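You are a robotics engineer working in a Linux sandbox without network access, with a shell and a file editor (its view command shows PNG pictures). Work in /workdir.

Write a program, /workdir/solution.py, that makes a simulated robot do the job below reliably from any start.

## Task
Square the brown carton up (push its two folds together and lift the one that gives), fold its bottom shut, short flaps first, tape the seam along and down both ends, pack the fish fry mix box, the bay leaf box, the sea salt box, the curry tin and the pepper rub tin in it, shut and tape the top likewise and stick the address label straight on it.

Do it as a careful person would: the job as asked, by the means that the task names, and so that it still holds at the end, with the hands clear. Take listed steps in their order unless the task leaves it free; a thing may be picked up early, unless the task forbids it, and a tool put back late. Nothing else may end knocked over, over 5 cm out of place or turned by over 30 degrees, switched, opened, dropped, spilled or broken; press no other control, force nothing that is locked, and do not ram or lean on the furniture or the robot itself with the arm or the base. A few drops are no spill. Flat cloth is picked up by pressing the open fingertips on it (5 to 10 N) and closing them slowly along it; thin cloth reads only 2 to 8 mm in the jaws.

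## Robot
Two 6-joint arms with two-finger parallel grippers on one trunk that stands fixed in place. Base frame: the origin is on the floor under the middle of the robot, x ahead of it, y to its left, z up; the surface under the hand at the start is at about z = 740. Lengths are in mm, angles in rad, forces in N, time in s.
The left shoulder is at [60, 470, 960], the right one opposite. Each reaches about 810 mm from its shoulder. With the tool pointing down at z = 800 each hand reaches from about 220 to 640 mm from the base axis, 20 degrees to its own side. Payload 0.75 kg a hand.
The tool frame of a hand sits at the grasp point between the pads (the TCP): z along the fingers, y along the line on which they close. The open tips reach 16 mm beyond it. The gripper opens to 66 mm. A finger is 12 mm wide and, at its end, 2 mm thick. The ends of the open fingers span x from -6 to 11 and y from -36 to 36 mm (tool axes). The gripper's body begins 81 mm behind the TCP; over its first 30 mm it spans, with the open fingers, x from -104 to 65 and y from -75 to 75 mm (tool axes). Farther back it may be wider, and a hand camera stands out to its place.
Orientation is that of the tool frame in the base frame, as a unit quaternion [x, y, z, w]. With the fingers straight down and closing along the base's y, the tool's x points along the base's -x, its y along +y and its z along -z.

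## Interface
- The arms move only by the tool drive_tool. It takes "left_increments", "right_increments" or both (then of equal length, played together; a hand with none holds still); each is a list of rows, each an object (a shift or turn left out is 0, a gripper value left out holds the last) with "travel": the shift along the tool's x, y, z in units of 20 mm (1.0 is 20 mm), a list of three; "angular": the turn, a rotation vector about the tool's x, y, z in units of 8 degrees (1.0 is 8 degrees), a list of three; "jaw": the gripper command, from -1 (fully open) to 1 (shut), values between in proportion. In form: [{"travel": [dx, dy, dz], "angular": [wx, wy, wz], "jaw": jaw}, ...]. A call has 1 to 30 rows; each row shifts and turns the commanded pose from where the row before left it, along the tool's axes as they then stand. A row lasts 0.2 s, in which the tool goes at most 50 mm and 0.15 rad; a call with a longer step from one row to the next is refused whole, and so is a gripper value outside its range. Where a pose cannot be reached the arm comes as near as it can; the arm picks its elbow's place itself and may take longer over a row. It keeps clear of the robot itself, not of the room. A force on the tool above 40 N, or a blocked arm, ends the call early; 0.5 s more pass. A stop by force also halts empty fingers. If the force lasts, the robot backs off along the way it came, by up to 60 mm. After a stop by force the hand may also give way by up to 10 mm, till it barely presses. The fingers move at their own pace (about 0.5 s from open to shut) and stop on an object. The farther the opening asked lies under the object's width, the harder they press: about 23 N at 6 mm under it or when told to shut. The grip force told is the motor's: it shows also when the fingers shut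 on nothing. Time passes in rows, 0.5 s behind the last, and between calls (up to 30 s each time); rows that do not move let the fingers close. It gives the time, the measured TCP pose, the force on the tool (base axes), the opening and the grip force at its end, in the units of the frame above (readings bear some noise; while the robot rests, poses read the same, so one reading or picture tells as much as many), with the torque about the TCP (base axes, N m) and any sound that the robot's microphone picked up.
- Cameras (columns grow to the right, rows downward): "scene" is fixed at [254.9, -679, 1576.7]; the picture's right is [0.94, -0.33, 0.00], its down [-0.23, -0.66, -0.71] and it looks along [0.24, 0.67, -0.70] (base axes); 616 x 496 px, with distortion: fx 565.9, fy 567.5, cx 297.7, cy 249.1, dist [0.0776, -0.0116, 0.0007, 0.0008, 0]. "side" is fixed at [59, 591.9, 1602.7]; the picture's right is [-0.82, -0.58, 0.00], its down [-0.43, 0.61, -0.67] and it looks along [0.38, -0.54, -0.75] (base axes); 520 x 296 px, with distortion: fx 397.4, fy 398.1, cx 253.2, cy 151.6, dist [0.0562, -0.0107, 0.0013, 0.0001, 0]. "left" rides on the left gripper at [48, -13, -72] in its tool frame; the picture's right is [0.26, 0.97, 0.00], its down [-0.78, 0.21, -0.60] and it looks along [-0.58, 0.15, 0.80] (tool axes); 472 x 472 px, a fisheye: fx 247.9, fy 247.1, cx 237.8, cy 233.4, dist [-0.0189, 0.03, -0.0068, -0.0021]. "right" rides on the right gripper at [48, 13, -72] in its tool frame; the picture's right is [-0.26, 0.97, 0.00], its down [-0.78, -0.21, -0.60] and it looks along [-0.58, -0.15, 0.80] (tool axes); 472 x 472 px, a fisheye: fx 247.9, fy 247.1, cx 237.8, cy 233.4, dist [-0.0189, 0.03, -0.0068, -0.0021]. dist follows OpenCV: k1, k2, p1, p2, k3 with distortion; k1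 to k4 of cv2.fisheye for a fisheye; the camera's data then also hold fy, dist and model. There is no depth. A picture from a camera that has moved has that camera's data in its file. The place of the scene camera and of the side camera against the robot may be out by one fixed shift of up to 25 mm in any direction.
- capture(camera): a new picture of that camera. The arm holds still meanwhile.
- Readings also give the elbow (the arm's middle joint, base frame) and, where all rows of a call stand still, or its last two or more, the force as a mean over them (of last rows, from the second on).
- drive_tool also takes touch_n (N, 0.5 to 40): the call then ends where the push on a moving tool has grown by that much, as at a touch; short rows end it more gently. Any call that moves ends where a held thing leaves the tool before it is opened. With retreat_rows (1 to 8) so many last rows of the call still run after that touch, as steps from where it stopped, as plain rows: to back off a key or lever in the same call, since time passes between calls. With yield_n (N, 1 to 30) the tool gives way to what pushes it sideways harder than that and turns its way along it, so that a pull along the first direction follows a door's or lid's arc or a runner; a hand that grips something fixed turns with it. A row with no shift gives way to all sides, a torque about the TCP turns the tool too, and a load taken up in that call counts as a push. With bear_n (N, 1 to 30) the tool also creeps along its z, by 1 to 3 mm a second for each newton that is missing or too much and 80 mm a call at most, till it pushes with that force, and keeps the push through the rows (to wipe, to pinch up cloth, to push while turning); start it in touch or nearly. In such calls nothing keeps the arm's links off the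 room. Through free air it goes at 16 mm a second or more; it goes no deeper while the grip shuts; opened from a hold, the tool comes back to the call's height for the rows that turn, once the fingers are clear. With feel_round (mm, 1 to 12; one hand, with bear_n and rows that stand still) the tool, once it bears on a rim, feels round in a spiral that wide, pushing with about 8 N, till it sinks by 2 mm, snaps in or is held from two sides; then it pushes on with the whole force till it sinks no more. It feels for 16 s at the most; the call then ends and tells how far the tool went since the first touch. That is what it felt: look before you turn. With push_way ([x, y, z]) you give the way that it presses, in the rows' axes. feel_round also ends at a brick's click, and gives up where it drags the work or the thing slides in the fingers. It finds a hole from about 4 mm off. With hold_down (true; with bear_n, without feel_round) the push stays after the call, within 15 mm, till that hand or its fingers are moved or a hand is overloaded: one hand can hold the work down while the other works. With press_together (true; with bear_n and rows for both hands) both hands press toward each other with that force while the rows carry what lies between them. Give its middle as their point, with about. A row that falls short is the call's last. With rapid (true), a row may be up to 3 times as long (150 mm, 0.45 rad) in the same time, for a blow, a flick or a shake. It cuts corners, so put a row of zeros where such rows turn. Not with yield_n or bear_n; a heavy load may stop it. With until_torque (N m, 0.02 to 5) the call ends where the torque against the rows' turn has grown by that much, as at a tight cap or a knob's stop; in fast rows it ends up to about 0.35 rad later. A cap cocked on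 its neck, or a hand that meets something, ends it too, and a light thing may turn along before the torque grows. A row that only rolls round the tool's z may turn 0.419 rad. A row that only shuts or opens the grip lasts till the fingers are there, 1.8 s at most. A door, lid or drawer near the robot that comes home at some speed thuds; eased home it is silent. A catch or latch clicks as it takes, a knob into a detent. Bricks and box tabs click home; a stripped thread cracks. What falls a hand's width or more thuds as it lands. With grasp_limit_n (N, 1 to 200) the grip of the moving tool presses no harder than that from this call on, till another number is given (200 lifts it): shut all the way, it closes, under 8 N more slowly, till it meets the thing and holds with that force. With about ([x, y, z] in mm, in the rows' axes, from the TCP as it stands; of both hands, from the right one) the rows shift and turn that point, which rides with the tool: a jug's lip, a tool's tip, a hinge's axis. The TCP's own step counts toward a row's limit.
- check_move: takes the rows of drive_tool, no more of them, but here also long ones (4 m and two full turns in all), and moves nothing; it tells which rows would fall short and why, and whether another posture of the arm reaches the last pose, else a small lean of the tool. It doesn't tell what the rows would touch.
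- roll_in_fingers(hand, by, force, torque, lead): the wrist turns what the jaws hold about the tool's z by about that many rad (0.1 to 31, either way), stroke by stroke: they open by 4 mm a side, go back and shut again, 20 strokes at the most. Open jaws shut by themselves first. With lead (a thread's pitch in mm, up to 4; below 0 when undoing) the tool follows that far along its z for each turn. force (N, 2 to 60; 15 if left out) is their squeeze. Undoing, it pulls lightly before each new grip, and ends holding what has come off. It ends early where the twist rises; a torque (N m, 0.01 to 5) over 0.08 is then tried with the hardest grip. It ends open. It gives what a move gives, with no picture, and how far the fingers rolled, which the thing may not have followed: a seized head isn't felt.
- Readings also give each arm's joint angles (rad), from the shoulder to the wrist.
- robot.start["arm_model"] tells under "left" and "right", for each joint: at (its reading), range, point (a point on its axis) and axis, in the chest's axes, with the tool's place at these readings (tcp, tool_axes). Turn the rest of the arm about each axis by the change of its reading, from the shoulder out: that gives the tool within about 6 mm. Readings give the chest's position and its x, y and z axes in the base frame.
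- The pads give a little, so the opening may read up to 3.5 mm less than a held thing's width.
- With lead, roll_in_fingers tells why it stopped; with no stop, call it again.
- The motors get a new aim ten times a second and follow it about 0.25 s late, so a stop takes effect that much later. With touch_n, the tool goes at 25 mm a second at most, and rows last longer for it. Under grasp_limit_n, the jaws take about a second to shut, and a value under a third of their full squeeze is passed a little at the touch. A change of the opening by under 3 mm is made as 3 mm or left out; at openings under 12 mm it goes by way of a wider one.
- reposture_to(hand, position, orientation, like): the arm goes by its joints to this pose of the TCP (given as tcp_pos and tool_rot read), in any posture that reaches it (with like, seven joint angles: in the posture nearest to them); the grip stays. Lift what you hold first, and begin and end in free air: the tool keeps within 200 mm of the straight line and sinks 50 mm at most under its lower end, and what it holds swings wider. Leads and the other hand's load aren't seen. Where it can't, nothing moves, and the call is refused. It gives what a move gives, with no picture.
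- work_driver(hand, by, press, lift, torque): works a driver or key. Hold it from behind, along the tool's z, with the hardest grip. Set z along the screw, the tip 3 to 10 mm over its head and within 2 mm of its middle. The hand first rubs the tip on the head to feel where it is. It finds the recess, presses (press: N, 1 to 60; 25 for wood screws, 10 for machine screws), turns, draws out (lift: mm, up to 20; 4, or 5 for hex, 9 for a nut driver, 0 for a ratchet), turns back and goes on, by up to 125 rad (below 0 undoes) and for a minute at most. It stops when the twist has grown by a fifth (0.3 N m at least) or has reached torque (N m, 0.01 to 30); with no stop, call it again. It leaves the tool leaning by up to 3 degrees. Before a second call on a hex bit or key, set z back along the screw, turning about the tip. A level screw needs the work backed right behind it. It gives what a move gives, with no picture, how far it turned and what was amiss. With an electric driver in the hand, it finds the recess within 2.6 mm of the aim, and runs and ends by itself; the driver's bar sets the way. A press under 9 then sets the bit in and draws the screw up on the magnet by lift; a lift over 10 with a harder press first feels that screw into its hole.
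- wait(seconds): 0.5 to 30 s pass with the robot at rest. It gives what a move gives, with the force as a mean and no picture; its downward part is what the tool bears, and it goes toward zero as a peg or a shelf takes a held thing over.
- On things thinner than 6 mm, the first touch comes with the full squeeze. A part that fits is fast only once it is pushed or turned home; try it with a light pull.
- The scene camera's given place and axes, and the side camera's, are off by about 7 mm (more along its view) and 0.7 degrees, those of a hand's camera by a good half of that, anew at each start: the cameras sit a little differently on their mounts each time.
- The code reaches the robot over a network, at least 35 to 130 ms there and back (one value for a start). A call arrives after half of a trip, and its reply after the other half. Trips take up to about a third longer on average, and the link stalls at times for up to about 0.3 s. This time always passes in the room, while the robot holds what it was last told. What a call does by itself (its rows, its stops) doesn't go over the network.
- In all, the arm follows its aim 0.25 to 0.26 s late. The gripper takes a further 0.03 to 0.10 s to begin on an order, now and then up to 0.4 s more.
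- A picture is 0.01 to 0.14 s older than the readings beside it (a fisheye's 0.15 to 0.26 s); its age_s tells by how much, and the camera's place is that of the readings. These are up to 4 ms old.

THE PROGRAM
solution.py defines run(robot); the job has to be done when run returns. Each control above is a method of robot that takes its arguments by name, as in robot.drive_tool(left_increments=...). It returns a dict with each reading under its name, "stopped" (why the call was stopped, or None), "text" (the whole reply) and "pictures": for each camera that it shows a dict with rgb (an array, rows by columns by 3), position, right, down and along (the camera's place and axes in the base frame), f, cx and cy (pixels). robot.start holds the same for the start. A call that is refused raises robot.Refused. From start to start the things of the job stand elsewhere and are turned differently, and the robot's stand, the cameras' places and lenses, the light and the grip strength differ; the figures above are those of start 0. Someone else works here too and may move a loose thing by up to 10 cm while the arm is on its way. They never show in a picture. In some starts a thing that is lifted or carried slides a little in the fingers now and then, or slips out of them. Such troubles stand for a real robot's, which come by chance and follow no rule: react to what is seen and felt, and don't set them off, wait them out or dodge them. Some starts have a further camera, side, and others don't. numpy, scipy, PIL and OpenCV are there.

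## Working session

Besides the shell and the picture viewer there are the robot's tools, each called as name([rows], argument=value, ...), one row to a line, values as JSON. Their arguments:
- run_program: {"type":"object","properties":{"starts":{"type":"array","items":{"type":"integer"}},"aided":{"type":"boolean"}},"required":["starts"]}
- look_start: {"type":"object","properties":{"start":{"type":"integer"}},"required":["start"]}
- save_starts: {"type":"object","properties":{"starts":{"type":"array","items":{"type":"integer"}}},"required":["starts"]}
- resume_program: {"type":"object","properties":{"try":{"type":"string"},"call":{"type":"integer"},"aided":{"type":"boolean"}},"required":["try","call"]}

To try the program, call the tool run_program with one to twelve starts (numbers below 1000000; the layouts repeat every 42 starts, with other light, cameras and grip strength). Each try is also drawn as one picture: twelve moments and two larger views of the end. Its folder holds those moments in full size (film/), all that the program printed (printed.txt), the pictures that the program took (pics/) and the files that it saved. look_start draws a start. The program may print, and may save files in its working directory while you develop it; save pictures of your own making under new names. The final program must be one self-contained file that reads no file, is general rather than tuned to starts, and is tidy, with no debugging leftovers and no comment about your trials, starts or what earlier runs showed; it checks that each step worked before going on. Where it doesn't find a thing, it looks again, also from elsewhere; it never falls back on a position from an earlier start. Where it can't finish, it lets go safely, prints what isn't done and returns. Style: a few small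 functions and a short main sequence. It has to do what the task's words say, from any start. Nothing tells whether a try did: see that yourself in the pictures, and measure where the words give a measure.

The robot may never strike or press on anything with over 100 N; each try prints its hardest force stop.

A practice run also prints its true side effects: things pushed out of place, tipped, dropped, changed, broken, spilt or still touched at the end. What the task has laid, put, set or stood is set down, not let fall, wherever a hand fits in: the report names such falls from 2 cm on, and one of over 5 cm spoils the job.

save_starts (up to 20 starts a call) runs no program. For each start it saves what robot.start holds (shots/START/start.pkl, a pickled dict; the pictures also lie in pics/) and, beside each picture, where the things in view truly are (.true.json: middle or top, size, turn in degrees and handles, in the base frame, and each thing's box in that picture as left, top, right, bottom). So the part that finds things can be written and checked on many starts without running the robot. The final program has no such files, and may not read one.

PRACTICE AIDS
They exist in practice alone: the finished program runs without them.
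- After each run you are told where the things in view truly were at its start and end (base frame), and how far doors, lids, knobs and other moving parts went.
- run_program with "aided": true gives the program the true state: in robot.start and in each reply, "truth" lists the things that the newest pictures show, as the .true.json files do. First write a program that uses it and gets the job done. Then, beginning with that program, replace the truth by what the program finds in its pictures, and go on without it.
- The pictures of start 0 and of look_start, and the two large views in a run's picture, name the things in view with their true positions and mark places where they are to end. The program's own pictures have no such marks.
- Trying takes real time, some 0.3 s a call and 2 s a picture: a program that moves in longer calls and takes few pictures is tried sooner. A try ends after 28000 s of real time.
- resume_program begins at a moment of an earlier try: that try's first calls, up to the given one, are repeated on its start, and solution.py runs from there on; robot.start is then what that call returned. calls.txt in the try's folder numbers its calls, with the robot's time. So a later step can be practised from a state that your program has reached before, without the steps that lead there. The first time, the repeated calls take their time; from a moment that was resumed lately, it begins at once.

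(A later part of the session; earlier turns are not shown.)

run_program(starts=[1,13,14,15,16,17,20,22,23,25], aided=true)

```text
start 1: the program ran to its end; ended at 1206 s after 745 calls; force stops 0; side effects: none; picture: runs/105_start1/film.png
truly, at the start (base frame, mm): brown carton middle [468.0, 17.0, 742.0], turned -91.0 degrees; fish fry mix box middle [564.0, 276.0, 772.0], turned -136.0 degrees; brown carton inside top [423.0, 18.0, 828.0], turned -91.0 degrees; bay leaf box middle [537.0, 384.0, 767.0], turned -136.0 degrees; sea salt box middle [396.0, 388.0, 769.0], turned -136.0 degrees; curry tin middle [457.0, 315.0, 772.0], turned -139.0 degrees; pepper rub tin middle [476.0, 457.0, 772.0], turned -139.0 degrees; address label middle [678.0, -419.0, 815.0], turned -72.0 degrees; brown carton back bottom flap middle [372.0, -152.0, 752.0], turned to 0.0 degrees (shut 90.0, open 0.0); brown carton front bottom flap middle [374.0, 18.0, 742.0], turned to 0.0 degrees (shut 90.0, open 0.0); brown carton left bottom flap middle [378.0, 53.0, 749.0], turned to 0.0 degrees (shut 90.0, open 0.0); brown carton right bottom flap middle [376.0, -187.0, 745.0], turned to -0.0 degrees (shut 90.0, open 0.0); brown carton back wall middle [466.0, -153.0, 752.0], turned to 178.0 degrees (shut 90.0, open 0.0); seasoning board middle [502.0, 348.0, 746.0], turned -139.0 degrees; brown carton left wall middle [468.0, 52.0, 749.0], turned to 2.0 degrees (shut 90.0, open 0.0); brown carton right wall middle [466.0, -188.0, 745.0], turned to 2.0 degrees (shut 90.0, open 0.0)
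truly, at the end (base frame, mm): brown carton middle [451.0, -34.0, 792.0], turned -40.0 degrees; fish fry mix box middle [409.0, -154.0, 767.0], turned 140.0 degrees; brown carton inside top [395.0, -101.0, 748.0], turned -40.0 degrees; bay leaf box middle [372.0, -22.0, 762.0], turned -44.0 degrees; sea salt box middle [327.0, -85.0, 765.0], turned 143.0 degrees; curry tin middle [475.0, -114.0, 767.0], turned -103.0 degrees; pepper rub tin middle [432.0, -71.0, 763.0], turned -68.0 degrees; address label middle [361.0, -124.0, 845.0], turned 50.0 degrees; brown carton left top flap middle [334.0, -50.0, 839.0], turned to 89.9 degrees (shut 90.0, open 0.0); brown carton left wall middle [301.0, -23.0, 792.0], turned to 90.0 degrees (shut 90.0, open 0.0); brown carton back top flap middle [367.0, -134.0, 843.0], turned to 90.1 degrees (shut 90.0, open 0.0); brown carton front top flap middle [423.0, -67.0, 843.0], turned to 90.2 degrees (shut 90.0, open 0.0); brown carton back wall middle [339.0, -167.0, 792.0], turned to 90.0 degrees (shut 90.0, open 0.0); brown carton right top flap middle [456.0, -151.0, 839.0], turned to 89.9 degrees (shut 90.0, open 0.0); brown carton left bottom flap middle [334.0, -50.0, 745.0], turned to 89.7 degrees (shut 90.0, open 0.0); brown carton back bottom flap middle [367.0, -134.0, 742.0], turned to 90.0 degrees (shut 90.0, open 0.0)
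truly, parts that move: brown carton back bottom flap turns from 90 (shut) to 0 (open) degrees: 0 at the start, -0.2 to 90.3 on the way, 90 at the end; brown carton front bottom flap turns from 90 (shut) to 0 (open) degrees: 0 at the start, -1.3 to 90.3 on the way, 90 at the end; brown carton left bottom flap turns from 90 (shut) to 0 (open) degrees: 0 at the start, -3.2 to 90 on the way, 89.7 at the end; brown carton right bottom flap turns from 90 (shut) to 0 (open) degrees: -0 at the start, -0 to 90.3 on the way, 89.7 at the end; brown carton back wall turns from 90 (shut) to 0 (open) degrees: 178 at the start, 45 to 178 on the way, 90 at the end; brown carton left wall turns from 90 (shut) to 0 (open) degrees: 2 at the start, 2 to 135 on the way, 90 at the end; brown carton right wall turns from 90 (shut) to 0 (open) degrees: 2 at the start, 2 to 135 on the way, 90 at the end; brown carton back top flap turns from 90 (shut) to 0 (open) degrees: 0 at the start, -0.1 to 90.3 on the way, 90.1 at the end

start 13: the program ran to its end; ended at 1039 s after 677 calls; force stops 0; side effects: none; picture: runs/105_start13/film.png
truly, at the start (base frame, mm): brown carton middle [395.0, -95.0, 742.0], turned -90.0 degrees; fish fry mix box middle [457.0, 200.0, 772.0], turned 161.0 degrees; brown carton inside top [350.0, -95.0, 828.0], turned -90.0 degrees; bay leaf box middle [540.0, 274.0, 767.0], turned 161.0 degrees; sea salt box middle [479.0, 401.0, 769.0], turned 161.0 degrees; curry tin middle [443.0, 313.0, 772.0], turned 158.0 degrees; pepper rub tin middle [577.0, 362.0, 772.0], turned 158.0 degrees; address label middle [639.0, -480.0, 815.0], turned -90.0 degrees; brown carton left bottom flap middle [305.0, -60.0, 749.0], turned to 0.0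 degrees (shut 90.0, open 0.0); brown carton front bottom flap middle [301.0, -95.0, 742.0], turned to 0.0 degrees (shut 90.0, open 0.0); brown carton left wall middle [395.0, -60.0, 749.0], turned to 2.0 degrees (shut 90.0, open 0.0); seasoning board middle [492.0, 288.0, 746.0], turned 158.0 degrees; brown carton left top flap middle [485.0, -60.0, 749.0], turned to 0.0 degrees (shut 90.0, open 0.0); brown carton front top flap middle [489.0, -95.0, 742.0], turned to 0.0 degrees (shut 90.0, open 0.0); brown carton back bottom flap middle [301.0, -265.0, 752.0], turned to 0.0 degrees (shut 90.0, open 0.0); brown carton back wall middle [395.0, -265.0, 752.0], turned to 178.0 degrees (shut 90.0, open 0.0)
truly, at the end (base frame, mm): brown carton middle [447.0, -34.0, 792.0], turned -40.0 degrees; fish fry mix box middle [408.0, -153.0, 767.0], turned 140.0 degrees; brown carton inside top [391.0, -101.0, 748.0], turned -40.0 degrees; bay leaf box middle [366.0, -21.0, 762.0], turned 138.0 degrees; sea salt box middle [325.0, -84.0, 765.0], turned 143.0 degrees; curry tin middle [430.0, -69.0, 763.0], turned -123.0 degrees; pepper rub tin middle [477.0, -114.0, 767.0], turned 76.0 degrees; address label middle [362.0, -134.0, 845.0], turned 52.0 degrees; brown carton left top flap middle [331.0, -50.0, 839.0], turned to 89.9 degrees (shut 90.0, open 0.0); brown carton left wall middle [298.0, -23.0, 792.0], turned to 89.7 degrees (shut 90.0, open 0.0); brown carton front top flap middle [419.0, -67.0, 843.0], turned to 90.2 degrees (shut 90.0, open 0.0); brown carton back top flap middle [363.0, -134.0, 843.0], turned to 90.1 degrees (shut 90.0, open 0.0); brown carton back wall middle [336.0, -168.0, 792.0], turned to 90.3 degrees (shut 90.0, open 0.0); brown carton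 right top flap middle [452.0, -151.0, 839.0], turned to 89.9 degrees (shut 90.0, open 0.0); brown carton left bottom flap middle [331.0, -50.0, 745.0], turned to 89.7 degrees (shut 90.0, open 0.0); brown carton right wall middle [485.0, -179.0, 792.0], turned to 89.7 degrees (shut 90.0, open 0.0)
truly, parts that move: brown carton left bottom flap turns from 90 (shut) to 0 (open) degrees: 0 at the start, -2.6 to 90 on the way, 89.7 at the end; brown carton front bottom flap turns from 90 (shut) to 0 (open) degrees: 0 at the start, -2.1 to 90.3 on the way, 90 at the end; brown carton left wall turns from 90 (shut) to 0 (open) degrees: 2 at the start, 2 to 135 on the way, 89.7 at the end; brown carton left top flap turns from 90 (shut) to 0 (open) degrees: 0 at the start, -1.2 to 90 on the way, 89.9 at the end; brown carton front top flap turns from 90 (shut) to 0 (open) degrees: 0 at the start, -3.9 to 90.3 on the way, 90.2 at the end; brown carton back bottom flap turns from 90 (shut) to 0 (open) degrees: 0 at the start, -2.2 to 90.3 on the way, 90 at the end; brown carton back wall turns from 90 (shut) to 0 (open) degrees: 178 at the start, 45 to 178 on the way, 90.3 at the end; brown carton back top flap turns from 90 (shut) to 0 (open) degrees: 0 at the start, -0.9 to 90.3 on the way, 90.1 at the end

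start 14: the program ran to its end; ended at 1107 s after 701 calls; force stops 0; side effects: none; picture: runs/105_start14/film.png
truly, at the start (base frame, mm): brown carton middle [419.0, -30.0, 742.0], turned -87.0 degrees; fish fry mix box middle [323.0, 385.0, 772.0], turned 75.0 degrees; brown carton inside top [374.0, -33.0, 828.0], turned -87.0 degrees; bay leaf box middle [402.0, 306.0, 767.0], turned 75.0 degrees; sea salt box middle [525.0, 374.0, 769.0], turned 75.0 degrees; curry tin middle [435.0, 406.0, 772.0], turned 72.0 degrees; pepper rub tin middle [491.0, 274.0, 772.0], turned 72.0 degrees; address label middle [639.0, -380.0, 815.0], turned -90.0 degrees; brown carton left bottom flap middle [327.0, 0.0, 749.0], turned to 0.0 degrees (shut 90.0, open 0.0); brown carton front bottom flap middle [325.0, -35.0, 742.0], turned to 0.0 degrees (shut 90.0, open 0.0); brown carton left wall middle [417.0, 5.0, 749.0], turned to 2.0 degrees (shut 90.0, open 0.0); brown carton back bottom flap middle [333.0, -205.0, 752.0], turned to 0.0 degrees (shut 90.0, open 0.0); seasoning board middle [413.0, 355.0, 746.0], turned 72.0 degrees; brown carton back wall middle [427.0, -200.0, 752.0], turned to 178.0 degrees (shut 90.0, open 0.0); brown carton left top flap middle [507.0, 9.0, 749.0], turned to 0.0 degrees (shut 90.0, open 0.0); brown carton front top flap middle [513.0, -26.0, 742.0], turned to 0.0 degrees (shut 90.0, open 0.0)
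truly, at the end (base frame, mm): brown carton middle [453.0, -35.0, 792.0], turned -40.0 degrees; fish fry mix box middle [410.0, -155.0, 767.0], turned -43.0 degrees; brown carton inside top [397.0, -102.0, 748.0], turned -40.0 degrees; bay leaf box middle [379.0, -21.0, 762.0], turned 136.0 degrees; curry tin middle [433.0, -70.0, 763.0], turned -73.0 degrees; address label middle [364.0, -125.0, 845.0], turned 51.0 degrees; brown carton left top flap middle [337.0, -52.0, 839.0], turned to 89.9 degrees (shut 90.0, open 0.0); brown carton left wall middle [304.0, -25.0, 792.0], turned to 89.6 degrees (shut 90.0, open 0.0); brown carton back top flap middle [370.0, -136.0, 843.0], turned to 90.1 degrees (shut 90.0, open 0.0); brown carton front top flap middle [425.0, -68.0, 843.0], turned to 90.2 degrees (shut 90.0, open 0.0); brown carton back wall middle [343.0, -170.0, 792.0], turned to 90.4 degrees (shut 90.0, open 0.0); brown carton left bottom flap middle [337.0, -52.0, 745.0], turned to 89.7 degrees (shut 90.0, open 0.0); brown carton right top flap middle [458.0, -152.0, 839.0], turned to 89.9 degrees (shut 90.0, open 0.0); red tape gun middle [409.0, -395.0, 769.0], turned -2.0 degrees; brown carton back bottom flap middle [370.0, -136.0, 742.0], turned to 90.0 degrees (shut 90.0, open 0.0); brown carton front bottom flap middle [425.0, -68.0, 742.0], turned to 90.0 degrees (shut 90.0, open 0.0)
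truly, parts that move: brown carton left bottom flap turns from 90 (shut) to 0 (open) degrees: 0 at the start, -3.6 to 90 on the way, 89.7 at the end; brown carton front bottom flap turns from 90 (shut) to 0 (open) degrees: 0 at the start, -1.5 to 90.3 on the way, 90 at the end; brown carton left wall turns from 90 (shut) to 0 (open) degrees: 2 at the start, 2 to 135 on the way, 89.6 at the end; brown carton back bottom flap turns from 90 (shut) to 0 (open) degrees: 0 at the start, -1.5 to 90.3 on the way, 90 at the end; brown carton back wall turns from 90 (shut) to 0 (open) degrees: 178 at the start, 45 to 178 on the way, 90.4 at the end; brown carton left top flap turns from 90 (shut) to 0 (open) degrees: 0 at the start, -1.1 to 90 on the way, 89.9 at the end; brown carton front top flap turns from 90 (shut) to 0 (open) degrees: 0 at the start, -5.4 to 90.3 on the way, 90.2 at the end; brown carton back top flap turns from 90 (shut) to 0 (open) degrees: 0 at the start, -0.7 to 90.3 on the way, 90.1 at the end

start 15: the program ran to its end; ended at 1176 s after 737 calls; force stops 0; side effects: bay leaf box was let fall 3 cm into its place; picture: runs/105_start15/film.png
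truly, at the start (base frame, mm): brown carton middle [341.0, -77.0, 742.0], turned -90.0 degrees; fish fry mix box middle [461.0, 379.0, 772.0], turned -32.0 degrees; brown carton inside top [297.0, -77.0, 828.0], turned -90.0 degrees; bay leaf box middle [363.0, 326.0, 767.0], turned -32.0 degrees; sea salt box middle [392.0, 189.0, 769.0], turned -32.0 degrees; curry tin middle [449.0, 266.0, 772.0], turned -35.0 degrees; pepper rub tin middle [307.0, 250.0, 772.0], turned -35.0 degrees; address label middle [587.0, -461.0, 815.0], turned -91.0 degrees; brown carton left bottom flap middle [251.0, -42.0, 749.0], turned to 0.0 degrees (shut 90.0, open 0.0); brown carton left wall middle [341.0, -41.0, 749.0], turned to 2.0 degrees (shut 90.0, open 0.0); brown carton front bottom flap middle [247.0, -77.0, 742.0], turned to 0.0 degrees (shut 90.0, open 0.0); seasoning board middle [407.0, 302.0, 746.0], turned -35.0 degrees; brown carton left top flap middle [431.0, -41.0, 749.0], turned to 0.0 degrees (shut 90.0, open 0.0); brown carton front top flap middle [435.0, -76.0, 742.0], turned to 0.0 degrees (shut 90.0, open 0.0); brown carton back bottom flap middle [248.0, -247.0, 752.0], turned to 0.0 degrees (shut 90.0, open 0.0); brown carton back wall middle [342.0, -246.0, 752.0], turned to 178.0 degrees (shut 90.0, open 0.0)
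truly, at the end (base frame, mm): brown carton middle [449.0, -31.0, 792.0], turned -39.0 degrees; fish fry mix box middle [411.0, -148.0, 767.0], turned -43.0 degrees; brown carton inside top [394.0, -99.0, 748.0], turned -39.0 degrees; bay leaf box middle [366.0, -16.0, 762.0], turned -38.0 degrees; sea salt box middle [324.0, -78.0, 765.0], turned 142.0 degrees; curry tin middle [477.0, -112.0, 767.0], turned -153.0 degrees; pepper rub tin middle [433.0, -64.0, 763.0], turned -157.0 degrees; address label middle [357.0, -128.0, 845.0], turned 53.0 degrees; brown carton left top flap middle [333.0, -49.0, 839.0], turned to 89.9 degrees (shut 90.0, open 0.0); brown carton left wall middle [299.0, -22.0, 792.0], turned to 89.7 degrees (shut 90.0, open 0.0); brown carton back top flap middle [367.0, -133.0, 843.0], turned to 89.9 degrees (shut 90.0, open 0.0); brown carton front top flap middle [421.0, -65.0, 843.0], turned to 90.2 degrees (shut 90.0, open 0.0); brown carton back wall middle [340.0, -167.0, 792.0], turned to 90.3 degrees (shut 90.0, open 0.0); brown carton right top flap middle [455.0, -149.0, 839.0], turned to 89.9 degrees (shut 90.0, open 0.0); brown carton left bottom flap middle [333.0, -49.0, 745.0], turned to 89.7 degrees (shut 90.0, open 0.0); red tape gun middle [351.0, -438.0, 769.0], turned 19.0 degrees
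truly, parts that move: brown carton left bottom flap turns from 90 (shut) to 0 (open) degrees: 0 at the start, -2.4 to 90 on the way, 89.7 at the end; brown carton left wall turns from 90 (shut) to 0 (open) degrees: 2 at the start, 2 to 135 on the way, 89.7 at the end; brown carton front bottom flap turns from 90 (shut) to 0 (open) degrees: 0 at the start, 0 to 90.3 on the way, 90 at the end; brown carton left top flap turns from 90 (shut) to 0 (open) degrees: 0 at the start, 0 to 90 on the way, 89.9 at the end; brown carton front top flap turns from 90 (shut) to 0 (open) degrees: 0 at the start, -3.1 to 90.3 on the way, 90.2 at the end; brown carton back bottom flap turns from 90 (shut) to 0 (open) degrees: 0 at the start, 0 to 90.3 on the way, 90 at the end; brown carton back wall turns from 90 (shut) to 0 (open) degrees: 178 at the start, 45 to 178 on the way, 90.3 at the end; brown carton back top flap turns from 90 (shut) to 0 (open) degrees: 0 at the start, -1.5 to 90.3 on the way, 89.9 at the end

start 16: the program ran to its end; ended at 1096 s after 675 calls; force stops 0; side effects: none; picture: runs/105_start16/film.png
truly, at the start (base frame, mm): brown carton middle [451.0, -35.0, 742.0], turned -87.0 degrees; fish fry mix box middle [545.0, 299.0, 772.0], turned -83.0 degrees; brown carton inside top [406.0, -37.0, 828.0], turned -87.0 degrees; bay leaf box middle [442.0, 341.0, 767.0], turned -83.0 degrees; sea salt box middle [355.0, 232.0, 769.0], turned -83.0 degrees; curry tin middle [450.0, 237.0, 772.0], turned -86.0 degrees; pepper rub tin middle [347.0, 336.0, 772.0], turned -86.0 degrees; address label middle [653.0, -401.0, 815.0], turned -97.0 degrees; brown carton front bottom flap middle [357.0, -39.0, 742.0], turned to 0.0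 degrees (shut 90.0, open 0.0); brown carton back bottom flap middle [365.0, -209.0, 752.0], turned to 0.0 degrees (shut 90.0, open 0.0); brown carton left bottom flap middle [359.0, -4.0, 749.0], turned to 0.0 degrees (shut 90.0, open 0.0); brown carton back wall middle [458.0, -205.0, 752.0], turned to 178.0 degrees (shut 90.0, open 0.0); brown carton left wall middle [449.0, 0.0, 749.0], turned to 2.0 degrees (shut 90.0, open 0.0); brown carton front top flap middle [544.0, -31.0, 742.0], turned to 0.0 degrees (shut 90.0, open 0.0); brown carton back top flap middle [552.0, -200.0, 752.0], turned to 0.0 degrees (shut 90.0, open 0.0); brown carton left top flap middle [539.0, 4.0, 749.0], turned to 0.0 degrees (shut 90.0, open 0.0)
truly, at the end (base frame, mm): brown carton middle [451.0, -37.0, 792.0], turned -41.0 degrees; fish fry mix box middle [406.0, -155.0, 767.0], turned -42.0 degrees; brown carton inside top [394.0, -102.0, 748.0], turned -41.0 degrees; bay leaf box middle [374.0, -25.0, 762.0], turned 134.0 degrees; sea salt box middle [323.0, -83.0, 765.0], turned 141.0 degrees; curry tin middle [477.0, -118.0, 767.0], turned -32.0 degrees; pepper rub tin middle [431.0, -72.0, 763.0], turned 19.0 degrees; address label middle [361.0, -126.0, 845.0], turned 49.0 degrees; brown carton left top flap middle [335.0, -51.0, 839.0], turned to 89.9 degrees (shut 90.0, open 0.0); brown carton left wall middle [302.0, -23.0, 792.0], turned to 89.7 degrees (shut 90.0, open 0.0); brown carton back top flap middle [366.0, -136.0, 843.0], turned to 90.1 degrees (shut 90.0, open 0.0); brown carton front top flap middle [422.0, -69.0, 843.0], turned to 90.2 degrees (shut 90.0, open 0.0); brown carton back wall middle [337.0, -168.0, 792.0], turned to 90.3 degrees (shut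 90.0, open 0.0); brown carton right top flap middle [453.0, -154.0, 839.0], turned to 89.9 degrees (shut 90.0, open 0.0); brown carton left bottom flap middle [335.0, -51.0, 745.0], turned to 89.7 degrees (shut 90.0, open 0.0); red tape gun middle [420.0, -420.0, 769.0], turned 18.0 degrees
truly, parts that move: brown carton front bottom flap turns from 90 (shut) to 0 (open) degrees: 0 at the start, -3.2 to 90.3 on the way, 90 at the end; brown carton back bottom flap turns from 90 (shut) to 0 (open) degrees: 0 at the start, -2.2 to 90.3 on the way, 90 at the end; brown carton left bottom flap turns from 90 (shut) to 0 (open) degrees: 0 at the start, -3.7 to 90 on the way, 89.7 at the end; brown carton back wall turns from 90 (shut) to 0 (open) degrees: 178 at the start, 45 to 178 on the way, 90.3 at the end; brown carton left wall turns from 90 (shut) to 0 (open) degrees: 2 at the start, 2 to 135 on the way, 89.7 at the end; brown carton front top flap turns from 90 (shut) to 0 (open) degrees: 0 at the start, -3.2 to 90.3 on the way, 90.2 at the end; brown carton back top flap turns from 90 (shut) to 0 (open) degrees: 0 at the start, -0.6 to 90.3 on the way, 90.1 at the end; brown carton left top flap turns from 90 (shut) to 0 (open) degrees: 0 at the start, -1.1 to 90.1 on the way, 89.9 at the end

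start 17: the program ran to its end; ended at 1092 s after 708 calls; force stops 0; side effects: none; picture: runs/105_start17/film.png
truly, at the start (base frame, mm): brown carton middle [409.0, 53.0, 742.0], turned -71.0 degrees; fish fry mix box middle [418.0, 462.0, 772.0], turned -13.0 degrees; brown carton inside top [367.0, 39.0, 828.0], turned -71.0 degrees; bay leaf box middle [343.0, 380.0, 767.0], turned -13.0 degrees; sea salt box middle [417.0, 260.0, 769.0], turned -13.0 degrees; curry tin middle [445.0, 351.0, 772.0], turned -16.0 degrees; pepper rub tin middle [316.0, 289.0, 772.0], turned -16.0 degrees; address label middle [665.0, -375.0, 815.0], turned -117.0 degrees; seasoning board middle [393.0, 371.0, 746.0], turned -16.0 degrees; brown carton left bottom flap middle [313.0, 57.0, 749.0], turned to 0.0 degrees (shut 90.0, open 0.0); brown carton front bottom flap middle [321.0, 22.0, 742.0], turned to 0.0 degrees (shut 90.0, open 0.0); brown carton back bottom flap middle [377.0, -138.0, 752.0], turned to 0.0 degrees (shut 90.0, open 0.0); brown carton left wall middle [398.0, 87.0, 749.0], turned to 2.0 degrees (shut 90.0, open 0.0); brown carton back wall middle [465.0, -107.0, 752.0], turned to 178.0 degrees (shut 90.0, open 0.0); brown carton left top flap middle [482.0, 116.0, 749.0], turned to 0.0 degrees (shut 90.0, open 0.0); brown carton front top flap middle [498.0, 84.0, 742.0], turned to 0.0 degrees (shut 90.0, open 0.0)
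truly, at the end (base frame, mm): brown carton middle [450.0, -42.0, 792.0], turned -41.0 degrees; fish fry mix box middle [407.0, -157.0, 767.0], turned -41.0 degrees; brown carton inside top [393.0, -108.0, 748.0], turned -41.0 degrees; bay leaf box middle [369.0, -30.0, 762.0], turned -41.0 degrees; sea salt box middle [322.0, -85.0, 765.0], turned -40.0 degrees; curry tin middle [482.0, -122.0, 767.0], turned 77.0 degrees; pepper rub tin middle [431.0, -76.0, 763.0], turned -142.0 degrees; address label middle [360.0, -134.0, 845.0], turned 49.0 degrees; brown carton left top flap middle [333.0, -57.0, 839.0], turned to 89.9 degrees (shut 90.0, open 0.0); brown carton left wall middle [301.0, -29.0, 792.0], turned to 90.0 degrees (shut 90.0, open 0.0); brown carton back top flap middle [365.0, -141.0, 843.0], turned to 90.1 degrees (shut 90.0, open 0.0); brown carton front top flap middle [422.0, -75.0, 843.0], turned to 90.2 degrees (shut 90.0, open 0.0); brown carton back wall middle [336.0, -174.0, 792.0], turned to 90.0 degrees (shut 90.0, open 0.0); brown carton right top flap middle [453.0, -159.0, 839.0], turned to 89.9 degrees (shut 90.0, open 0.0); brown carton left bottom flap middle [333.0, -57.0, 745.0], turned to 89.7 degrees (shut 90.0, open 0.0); red tape gun middle [420.0, -362.0, 769.0], turned -17.0 degrees
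truly, parts that move: brown carton left bottom flap turns from 90 (shut) to 0 (open) degrees: 0 at the start, -5.9 to 90 on the way, 89.7 at the end; brown carton front bottom flap turns from 90 (shut) to 0 (open) degrees: 0 at the start, 0 to 90.3 on the way, 90 at the end; brown carton back bottom flap turns from 90 (shut) to 0 (open) degrees: 0 at the start, -2.3 to 90.3 on the way, 90 at the end; brown carton left wall turns from 90 (shut) to 0 (open) degrees: 2 at the start, 2 to 135 on the way, 90 at the end; brown carton back wall turns from 90 (shut) to 0 (open) degrees: 178 at the start, 45 to 178 on the way, 90 at the end; brown carton left top flap turns from 90 (shut) to 0 (open) degrees: 0 at the start, -1.2 to 90 on the way, 89.9 at the end; brown carton front top flap turns from 90 (shut) to 0 (open) degrees: 0 at the start, -6.3 to 90.3 on the way, 90.2 at the end; brown carton right bottom flap turns from 90 (shut) to 0 (open) degrees: -0 at the start, -0 to 90 on the way, 89.7 at the end

start 20: the program ran to its end; ended at 1054 s after 679 calls; force stops 0; side effects: none; picture: runs/105_start20/film.png
truly, at the start (base frame, mm): brown carton middle [357.0, 1.0, 742.0], turned -79.0 degrees; fish fry mix box middle [505.0, 261.0, 772.0], turned -144.0 degrees; brown carton inside top [313.0, -7.0, 828.0], turned -79.0 degrees; bay leaf box middle [493.0, 373.0, 767.0], turned -144.0 degrees; sea salt box middle [355.0, 397.0, 769.0], turned -144.0 degrees; curry tin middle [405.0, 316.0, 772.0], turned -147.0 degrees; pepper rub tin middle [443.0, 454.0, 772.0], turned -147.0 degrees; address label middle [647.0, -387.0, 815.0], turned -98.0 degrees; seasoning board middle [454.0, 341.0, 746.0], turned -147.0 degrees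; brown carton left bottom flap middle [262.0, 18.0, 749.0], turned to 0.0 degrees (shut 90.0, open 0.0); brown carton front bottom flap middle [265.0, -17.0, 742.0], turned to 0.0 degrees (shut 90.0, open 0.0); brown carton left wall middle [350.0, 36.0, 749.0], turned to 2.0 degrees (shut 90.0, open 0.0); brown carton back bottom flap middle [299.0, -184.0, 752.0], turned to 0.0 degrees (shut 90.0, open 0.0); brown carton back wall middle [391.0, -165.0, 752.0], turned to 178.0 degrees (shut 90.0, open 0.0); brown carton left top flap middle [438.0, 54.0, 749.0], turned to 0.0 degrees (shut 90.0, open 0.0); brown carton front top flap middle [449.0, 20.0, 742.0], turned to 0.0 degrees (shut 90.0, open 0.0)
truly, at the end (base frame, mm): brown carton middle [457.0, -41.0, 792.0], turned -40.0 degrees; fish fry mix box middle [417.0, -158.0, 767.0], turned 140.0 degrees; brown carton inside top [402.0, -108.0, 748.0], turned -40.0 degrees; bay leaf box middle [381.0, -30.0, 762.0], turned 136.0 degrees; sea salt box middle [333.0, -91.0, 765.0], turned 142.0 degrees; curry tin middle [440.0, -73.0, 763.0], turned 83.0 degrees; pepper rub tin middle [488.0, -120.0, 767.0], turned -107.0 degrees; address label middle [373.0, -139.0, 845.0], turned 50.0 degrees; brown carton left top flap middle [341.0, -58.0, 839.0], turned to 89.7 degrees (shut 90.0, open 0.0); brown carton left wall middle [308.0, -30.0, 792.0], turned to 89.8 degrees (shut 90.0, open 0.0); brown carton front top flap middle [430.0, -74.0, 843.0], turned to 90.0 degrees (shut 90.0, open 0.0); brown carton back top flap middle [374.0, -142.0, 843.0], turned to 89.8 degrees (shut 90.0, open 0.0); brown carton back wall middle [347.0, -175.0, 792.0], turned to 90.2 degrees (shut 90.0, open 0.0); brown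 carton right top flap middle [463.0, -158.0, 839.0], turned to 89.7 degrees (shut 90.0, open 0.0); red tape gun middle [413.0, -360.0, 769.0], turned -8.0 degrees; brown carton left bottom flap middle [341.0, -58.0, 745.0], turned to 89.7 degrees (shut 90.0, open 0.0)
truly, parts that move: brown carton left bottom flap turns from 90 (shut) to 0 (open) degrees: 0 at the start, -3.7 to 90 on the way, 89.7 at the end; brown carton front bottom flap turns from 90 (shut) to 0 (open) degrees: 0 at the start, -1.2 to 90.3 on the way, 90 at the end; brown carton left wall turns from 90 (shut) to 0 (open) degrees: 2 at the start, 2 to 135 on the way, 89.8 at the end; brown carton back bottom flap turns from 90 (shut) to 0 (open) degrees: 0 at the start, -0.3 to 90.3 on the way, 90 at the end; brown carton back wall turns from 90 (shut) to 0 (open) degrees: 178 at the start, 45 to 178 on the way, 90.2 at the end; brown carton left top flap turns from 90 (shut) to 0 (open) degrees: 0 at the start, -1.1 to 90 on the way, 89.7 at the end; brown carton front top flap turns from 90 (shut) to 0 (open) degrees: 0 at the start, -6.6 to 90.3 on the way, 90 at the end; brown carton right bottom flap turns from 90 (shut) to 0 (open) degrees: -0 at the start, -0 to 90 on the way, 89.7 at the end

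start 22: the program ran to its end; ended at 1256 s after 819 calls; force stops 0; side effects: none; picture: runs/105_start22/film.png
truly, at the start (base frame, mm): brown carton middle [358.0, 44.0, 742.0], turned -96.0 degrees; fish fry mix box middle [396.0, 281.0, 772.0], turned -174.0 degrees; brown carton inside top [314.0, 49.0, 828.0], turned -96.0 degrees; bay leaf box middle [440.0, 384.0, 767.0], turned -174.0 degrees; sea salt box middle [332.0, 473.0, 769.0], turned -174.0 degrees; curry tin middle [335.0, 378.0, 772.0], turned -177.0 degrees; pepper rub tin middle [436.0, 479.0, 772.0], turned -177.0 degrees; address label middle [655.0, -381.0, 815.0], turned -93.0 degrees; seasoning board middle [390.0, 376.0, 746.0], turned -177.0 degrees; brown carton front bottom flap middle [265.0, 54.0, 742.0], turned to 0.0 degrees (shut 90.0, open 0.0); brown carton left bottom flap middle [272.0, 89.0, 749.0], turned to 0.0 degrees (shut 90.0, open 0.0); brown carton back bottom flap middle [247.0, -115.0, 752.0], turned to 0.0 degrees (shut 90.0, open 0.0); brown carton left wall middle [362.0, 79.0, 749.0], turned to 2.0 degrees (shut 90.0, open 0.0); brown carton back wall middle [340.0, -125.0, 752.0], turned to 178.0 degrees (shut 90.0, open 0.0); brown carton right bottom flap middle [247.0, -150.0, 745.0], turned to -0.0 degrees (shut 90.0, open 0.0); brown carton right wall middle [336.0, -160.0, 745.0], turned to 2.0 degrees (shut 90.0, open 0.0)
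truly, at the end (base frame, mm): brown carton middle [448.0, -37.0, 792.0], turned -39.0 degrees; fish fry mix box middle [417.0, -162.0, 767.0], turned -40.0 degrees; brown carton inside top [394.0, -104.0, 748.0], turned -39.0 degrees; bay leaf box middle [373.0, -32.0, 762.0], turned 140.0 degrees; sea salt box middle [328.0, -94.0, 765.0], turned 144.0 degrees; curry tin middle [435.0, -73.0, 765.0], turned 39.0 degrees; pepper rub tin middle [478.0, -117.0, 767.0], turned -111.0 degrees; address label middle [365.0, -132.0, 845.0], turned 51.0 degrees; brown carton left top flap middle [333.0, -55.0, 839.0], turned to 89.9 degrees (shut 90.0, open 0.0); brown carton left wall middle [299.0, -28.0, 792.0], turned to 89.6 degrees (shut 90.0, open 0.0); brown carton front top flap middle [421.0, -70.0, 843.0], turned to 90.2 degrees (shut 90.0, open 0.0); brown carton back top flap middle [367.0, -139.0, 843.0], turned to 90.0 degrees (shut 90.0, open 0.0); brown carton back wall middle [340.0, -172.0, 792.0], turned to 90.4 degrees (shut 90.0, open 0.0); brown carton right top flap middle [455.0, -154.0, 839.0], turned to 89.9 degrees (shut 90.0, open 0.0); brown carton left bottom flap middle [333.0, -55.0, 745.0], turned to 89.7 degrees (shut 90.0, open 0.0); brown carton right wall middle [489.0, -181.0, 792.0], turned to 89.6 degrees (shut 90.0, open 0.0)
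truly, parts that move: brown carton front bottom flap turns from 90 (shut) to 0 (open) degrees: 0 at the start, 0 to 90.3 on the way, 90 at the end; brown carton left bottom flap turns from 90 (shut) to 0 (open) degrees: 0 at the start, 0 to 90 on the way, 89.7 at the end; brown carton back bottom flap turns from 90 (shut) to 0 (open) degrees: 0 at the start, 0 to 90.3 on the way, 90 at the end; brown carton left wall turns from 90 (shut) to 0 (open) degrees: 2 at the start, 2 to 135 on the way, 89.6 at the end; brown carton back wall turns from 90 (shut) to 0 (open) degrees: 178 at the start, 45 to 178 on the way, 90.4 at the end; brown carton right bottom flap turns from 90 (shut) to 0 (open) degrees: -0 at the start, -0 to 90 on the way, 89.7 at the end; brown carton right wall turns from 90 (shut) to 0 (open) degrees: 2 at the start, 2 to 135 on the way, 89.6 at the end; brown carton left top flap turns from 90 (shut) to 0 (open) degrees: 0 at the start, -1 to 90 on the way, 89.9 at the end

start 23: the program ran to its end; ended at 1204 s after 797 calls; force stops 0; side effects: none; picture: runs/105_start23/film.png
truly, at the start (base frame, mm): brown carton middle [395.0, -45.0, 742.0], turned -90.0 degrees; fish fry mix box middle [516.0, 203.0, 772.0], turned -164.0 degrees; brown carton inside top [350.0, -45.0, 828.0], turned -90.0 degrees; bay leaf box middle [542.0, 312.0, 767.0], turned -164.0 degrees; sea salt box middle [420.0, 381.0, 769.0], turned -164.0 degrees; curry tin middle [439.0, 288.0, 772.0], turned -167.0 degrees; pepper rub tin middle [522.0, 405.0, 772.0], turned -167.0 degrees; address label middle [639.0, -430.0, 815.0], turned -90.0 degrees; seasoning board middle [494.0, 296.0, 746.0], turned -167.0 degrees; brown carton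 left bottom flap middle [305.0, -10.0, 749.0], turned to 0.0 degrees (shut 90.0, open 0.0); brown carton front bottom flap middle [301.0, -45.0, 742.0], turned to 0.0 degrees (shut 90.0, open 0.0); brown carton left wall middle [395.0, -10.0, 749.0], turned to 2.0 degrees (shut 90.0, open 0.0); brown carton back bottom flap middle [301.0, -215.0, 752.0], turned to 0.0 degrees (shut 90.0, open 0.0); brown carton back wall middle [395.0, -215.0, 752.0], turned to 178.0 degrees (shut 90.0, open 0.0); brown carton right bottom flap middle [305.0, -250.0, 745.0], turned to -0.0 degrees (shut 90.0, open 0.0); brown carton left top flap middle [485.0, -10.0, 749.0], turned to 0.0 degrees (shut 90.0, open 0.0)
truly, at the end (base frame, mm): brown carton middle [448.0, -30.0, 792.0], turned -40.0 degrees; fish fry mix box middle [412.0, -156.0, 767.0], turned 139.0 degrees; brown carton inside top [392.0, -97.0, 748.0], turned -40.0 degrees; bay leaf box middle [372.0, -25.0, 762.0], turned -42.0 degrees; sea salt box middle [330.0, -85.0, 765.0], turned 142.0 degrees; curry tin middle [431.0, -70.0, 765.0], turned -88.0 degrees; pepper rub tin middle [480.0, -114.0, 767.0], turned -140.0 degrees; address label middle [362.0, -129.0, 845.0], turned 51.0 degrees; brown carton left top flap middle [332.0, -46.0, 839.0], turned to 89.9 degrees (shut 90.0, open 0.0); brown carton left wall middle [299.0, -18.0, 792.0], turned to 89.7 degrees (shut 90.0, open 0.0); brown carton front top flap middle [420.0, -63.0, 843.0], turned to 90.2 degrees (shut 90.0, open 0.0); brown carton back top flap middle [365.0, -130.0, 843.0], turned to 89.9 degrees (shut 90.0, open 0.0); brown carton back wall middle [337.0, -164.0, 792.0], turned to 90.3 degrees (shut 90.0, open 0.0); brown carton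 right top flap middle [453.0, -148.0, 839.0], turned to 89.9 degrees (shut 90.0, open 0.0); brown carton left bottom flap middle [332.0, -46.0, 745.0], turned to 89.7 degrees (shut 90.0, open 0.0); red tape gun middle [410.0, -444.0, 769.0], turned -1.0 degrees
truly, parts that move: brown carton left bottom flap turns from 90 (shut) to 0 (open) degrees: 0 at the start, -3.5 to 90 on the way, 89.7 at the end; brown carton front bottom flap turns from 90 (shut) to 0 (open) degrees: 0 at the start, -0.8 to 90.3 on the way, 90 at the end; brown carton left wall turns from 90 (shut) to 0 (open) degrees: 2 at the start, 2 to 135 on the way, 89.7 at the end; brown carton back bottom flap turns from 90 (shut) to 0 (open) degrees: 0 at the start, -0.2 to 90.3 on the way, 90 at the end; brown carton back wall turns from 90 (shut) to 0 (open) degrees: 178 at the start, 45 to 178 on the way, 90.3 at the end; brown carton right bottom flap turns from 90 (shut) to 0 (open) degrees: -0 at the start, -0 to 90 on the way, 89.7 at the end; brown carton left top flap turns from 90 (shut) to 0 (open) degrees: 0 at the start, -1.2 to 90 on the way, 89.9 at the end; brown carton right wall turns from 90 (shut) to 0 (open) degrees: 2 at the start, 2 to 135 on the way, 89.7 at the end

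start 25: the program ran to its end; ended at 1077 s after 712 calls; force stops 0; side effects: none; picture: runs/105_start25/film.png
truly, at the start (base frame, mm): brown carton middle [440.0, -21.0, 742.0], turned -78.0 degrees; fish fry mix box middle [458.0, 225.0, 772.0], turned 170.0 degrees; brown carton inside top [397.0, -30.0, 828.0], turned -78.0 degrees; bay leaf box middle [530.0, 311.0, 767.0], turned 170.0 degrees; sea salt box middle [451.0, 427.0, 769.0], turned 170.0 degrees; curry tin middle [427.0, 335.0, 772.0], turned 167.0 degrees; pepper rub tin middle [553.0, 404.0, 772.0], turned 167.0 degrees; address label middle [731.0, -414.0, 815.0], turned -56.0 degrees; seasoning board middle [480.0, 318.0, 746.0], turned 167.0 degrees; brown carton left wall middle [433.0, 14.0, 749.0], turned to 2.0 degrees (shut 90.0, open 0.0); brown carton left bottom flap middle [345.0, -6.0, 749.0], turned to 0.0 degrees (shut 90.0, open 0.0); brown carton front bottom flap middle [349.0, -41.0, 742.0], turned to 0.0 degrees (shut 90.0, open 0.0); brown carton left top flap middle [521.0, 33.0, 749.0], turned to 0.0 degrees (shut 90.0, open 0.0); brown carton back bottom flap middle [385.0, -207.0, 752.0], turned to 0.0 degrees (shut 90.0, open 0.0); brown carton front top flap middle [532.0, -1.0, 742.0], turned to 0.0 degrees (shut 90.0, open 0.0); brown carton right bottom flap middle [396.0, -240.0, 745.0], turned to -0.0 degrees (shut 90.0, open 0.0)
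truly, at the end (base frame, mm): brown carton middle [445.0, -41.0, 792.0], turned -41.0 degrees; fish fry mix box middle [402.0, -157.0, 767.0], turned 138.0 degrees; brown carton inside top [388.0, -107.0, 748.0], turned -41.0 degrees; bay leaf box middle [367.0, -27.0, 762.0], turned 137.0 degrees; sea salt box middle [317.0, -80.0, 765.0], turned 140.0 degrees; curry tin middle [424.0, -73.0, 763.0], turned -99.0 degrees; pepper rub tin middle [474.0, -124.0, 767.0], turned 53.0 degrees; address label middle [356.0, -137.0, 845.0], turned 50.0 degrees; brown carton left top flap middle [329.0, -56.0, 839.0], turned to 89.9 degrees (shut 90.0, open 0.0); brown carton left wall middle [296.0, -28.0, 792.0], turned to 89.5 degrees (shut 90.0, open 0.0); brown carton front top flap middle [417.0, -74.0, 843.0], turned to 90.2 degrees (shut 90.0, open 0.0); brown carton back top flap middle [361.0, -141.0, 843.0], turned to 90.1 degrees (shut 90.0, open 0.0); brown carton back wall middle [333.0, -174.0, 792.0], turned to 90.5 degrees (shut 90.0, open 0.0); brown carton right top flap middle [448.0, -159.0, 839.0], turned to 89.9 degrees (shut 90.0, open 0.0); brown carton left bottom flap middle [329.0, -56.0, 745.0], turned to 89.7 degrees (shut 90.0, open 0.0); red tape gun middle [440.0, -417.0, 769.0], turned 5.0 degrees
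truly, parts that move: brown carton left wall turns from 90 (shut) to 0 (open) degrees: 2 at the start, 2 to 135 on the way, 89.5 at the end; brown carton left bottom flap turns from 90 (shut) to 0 (open) degrees: 0 at the start, -4.5 to 90 on the way, 89.7 at the end; brown carton front bottom flap turns from 90 (shut) to 0 (open) degrees: 0 at the start, -1.5 to 90.3 on the way, 90 at the end; brown carton left top flap turns from 90 (shut) to 0 (open) degrees: 0 at the start, -1 to 90.7 on the way, 89.9 at the end; brown carton back bottom flap turns from 90 (shut) to 0 (open) degrees: 0 at the start, -1.6 to 90.3 on the way, 90 at the end; brown carton front top flap turns from 90 (shut) to 0 (open) degrees: 0 at the start, -5.1 to 90.3 on the way, 90.2 at the end; brown carton right bottom flap turns from 90 (shut) to 0 (open) degrees: -0 at the start, -0 to 90 on the way, 89.7 at the end; brown carton back wall turns from 90 (shut) to 0 (open) degrees: 178 at the start, 45 to 178 on the way, 90.5 at the end
```

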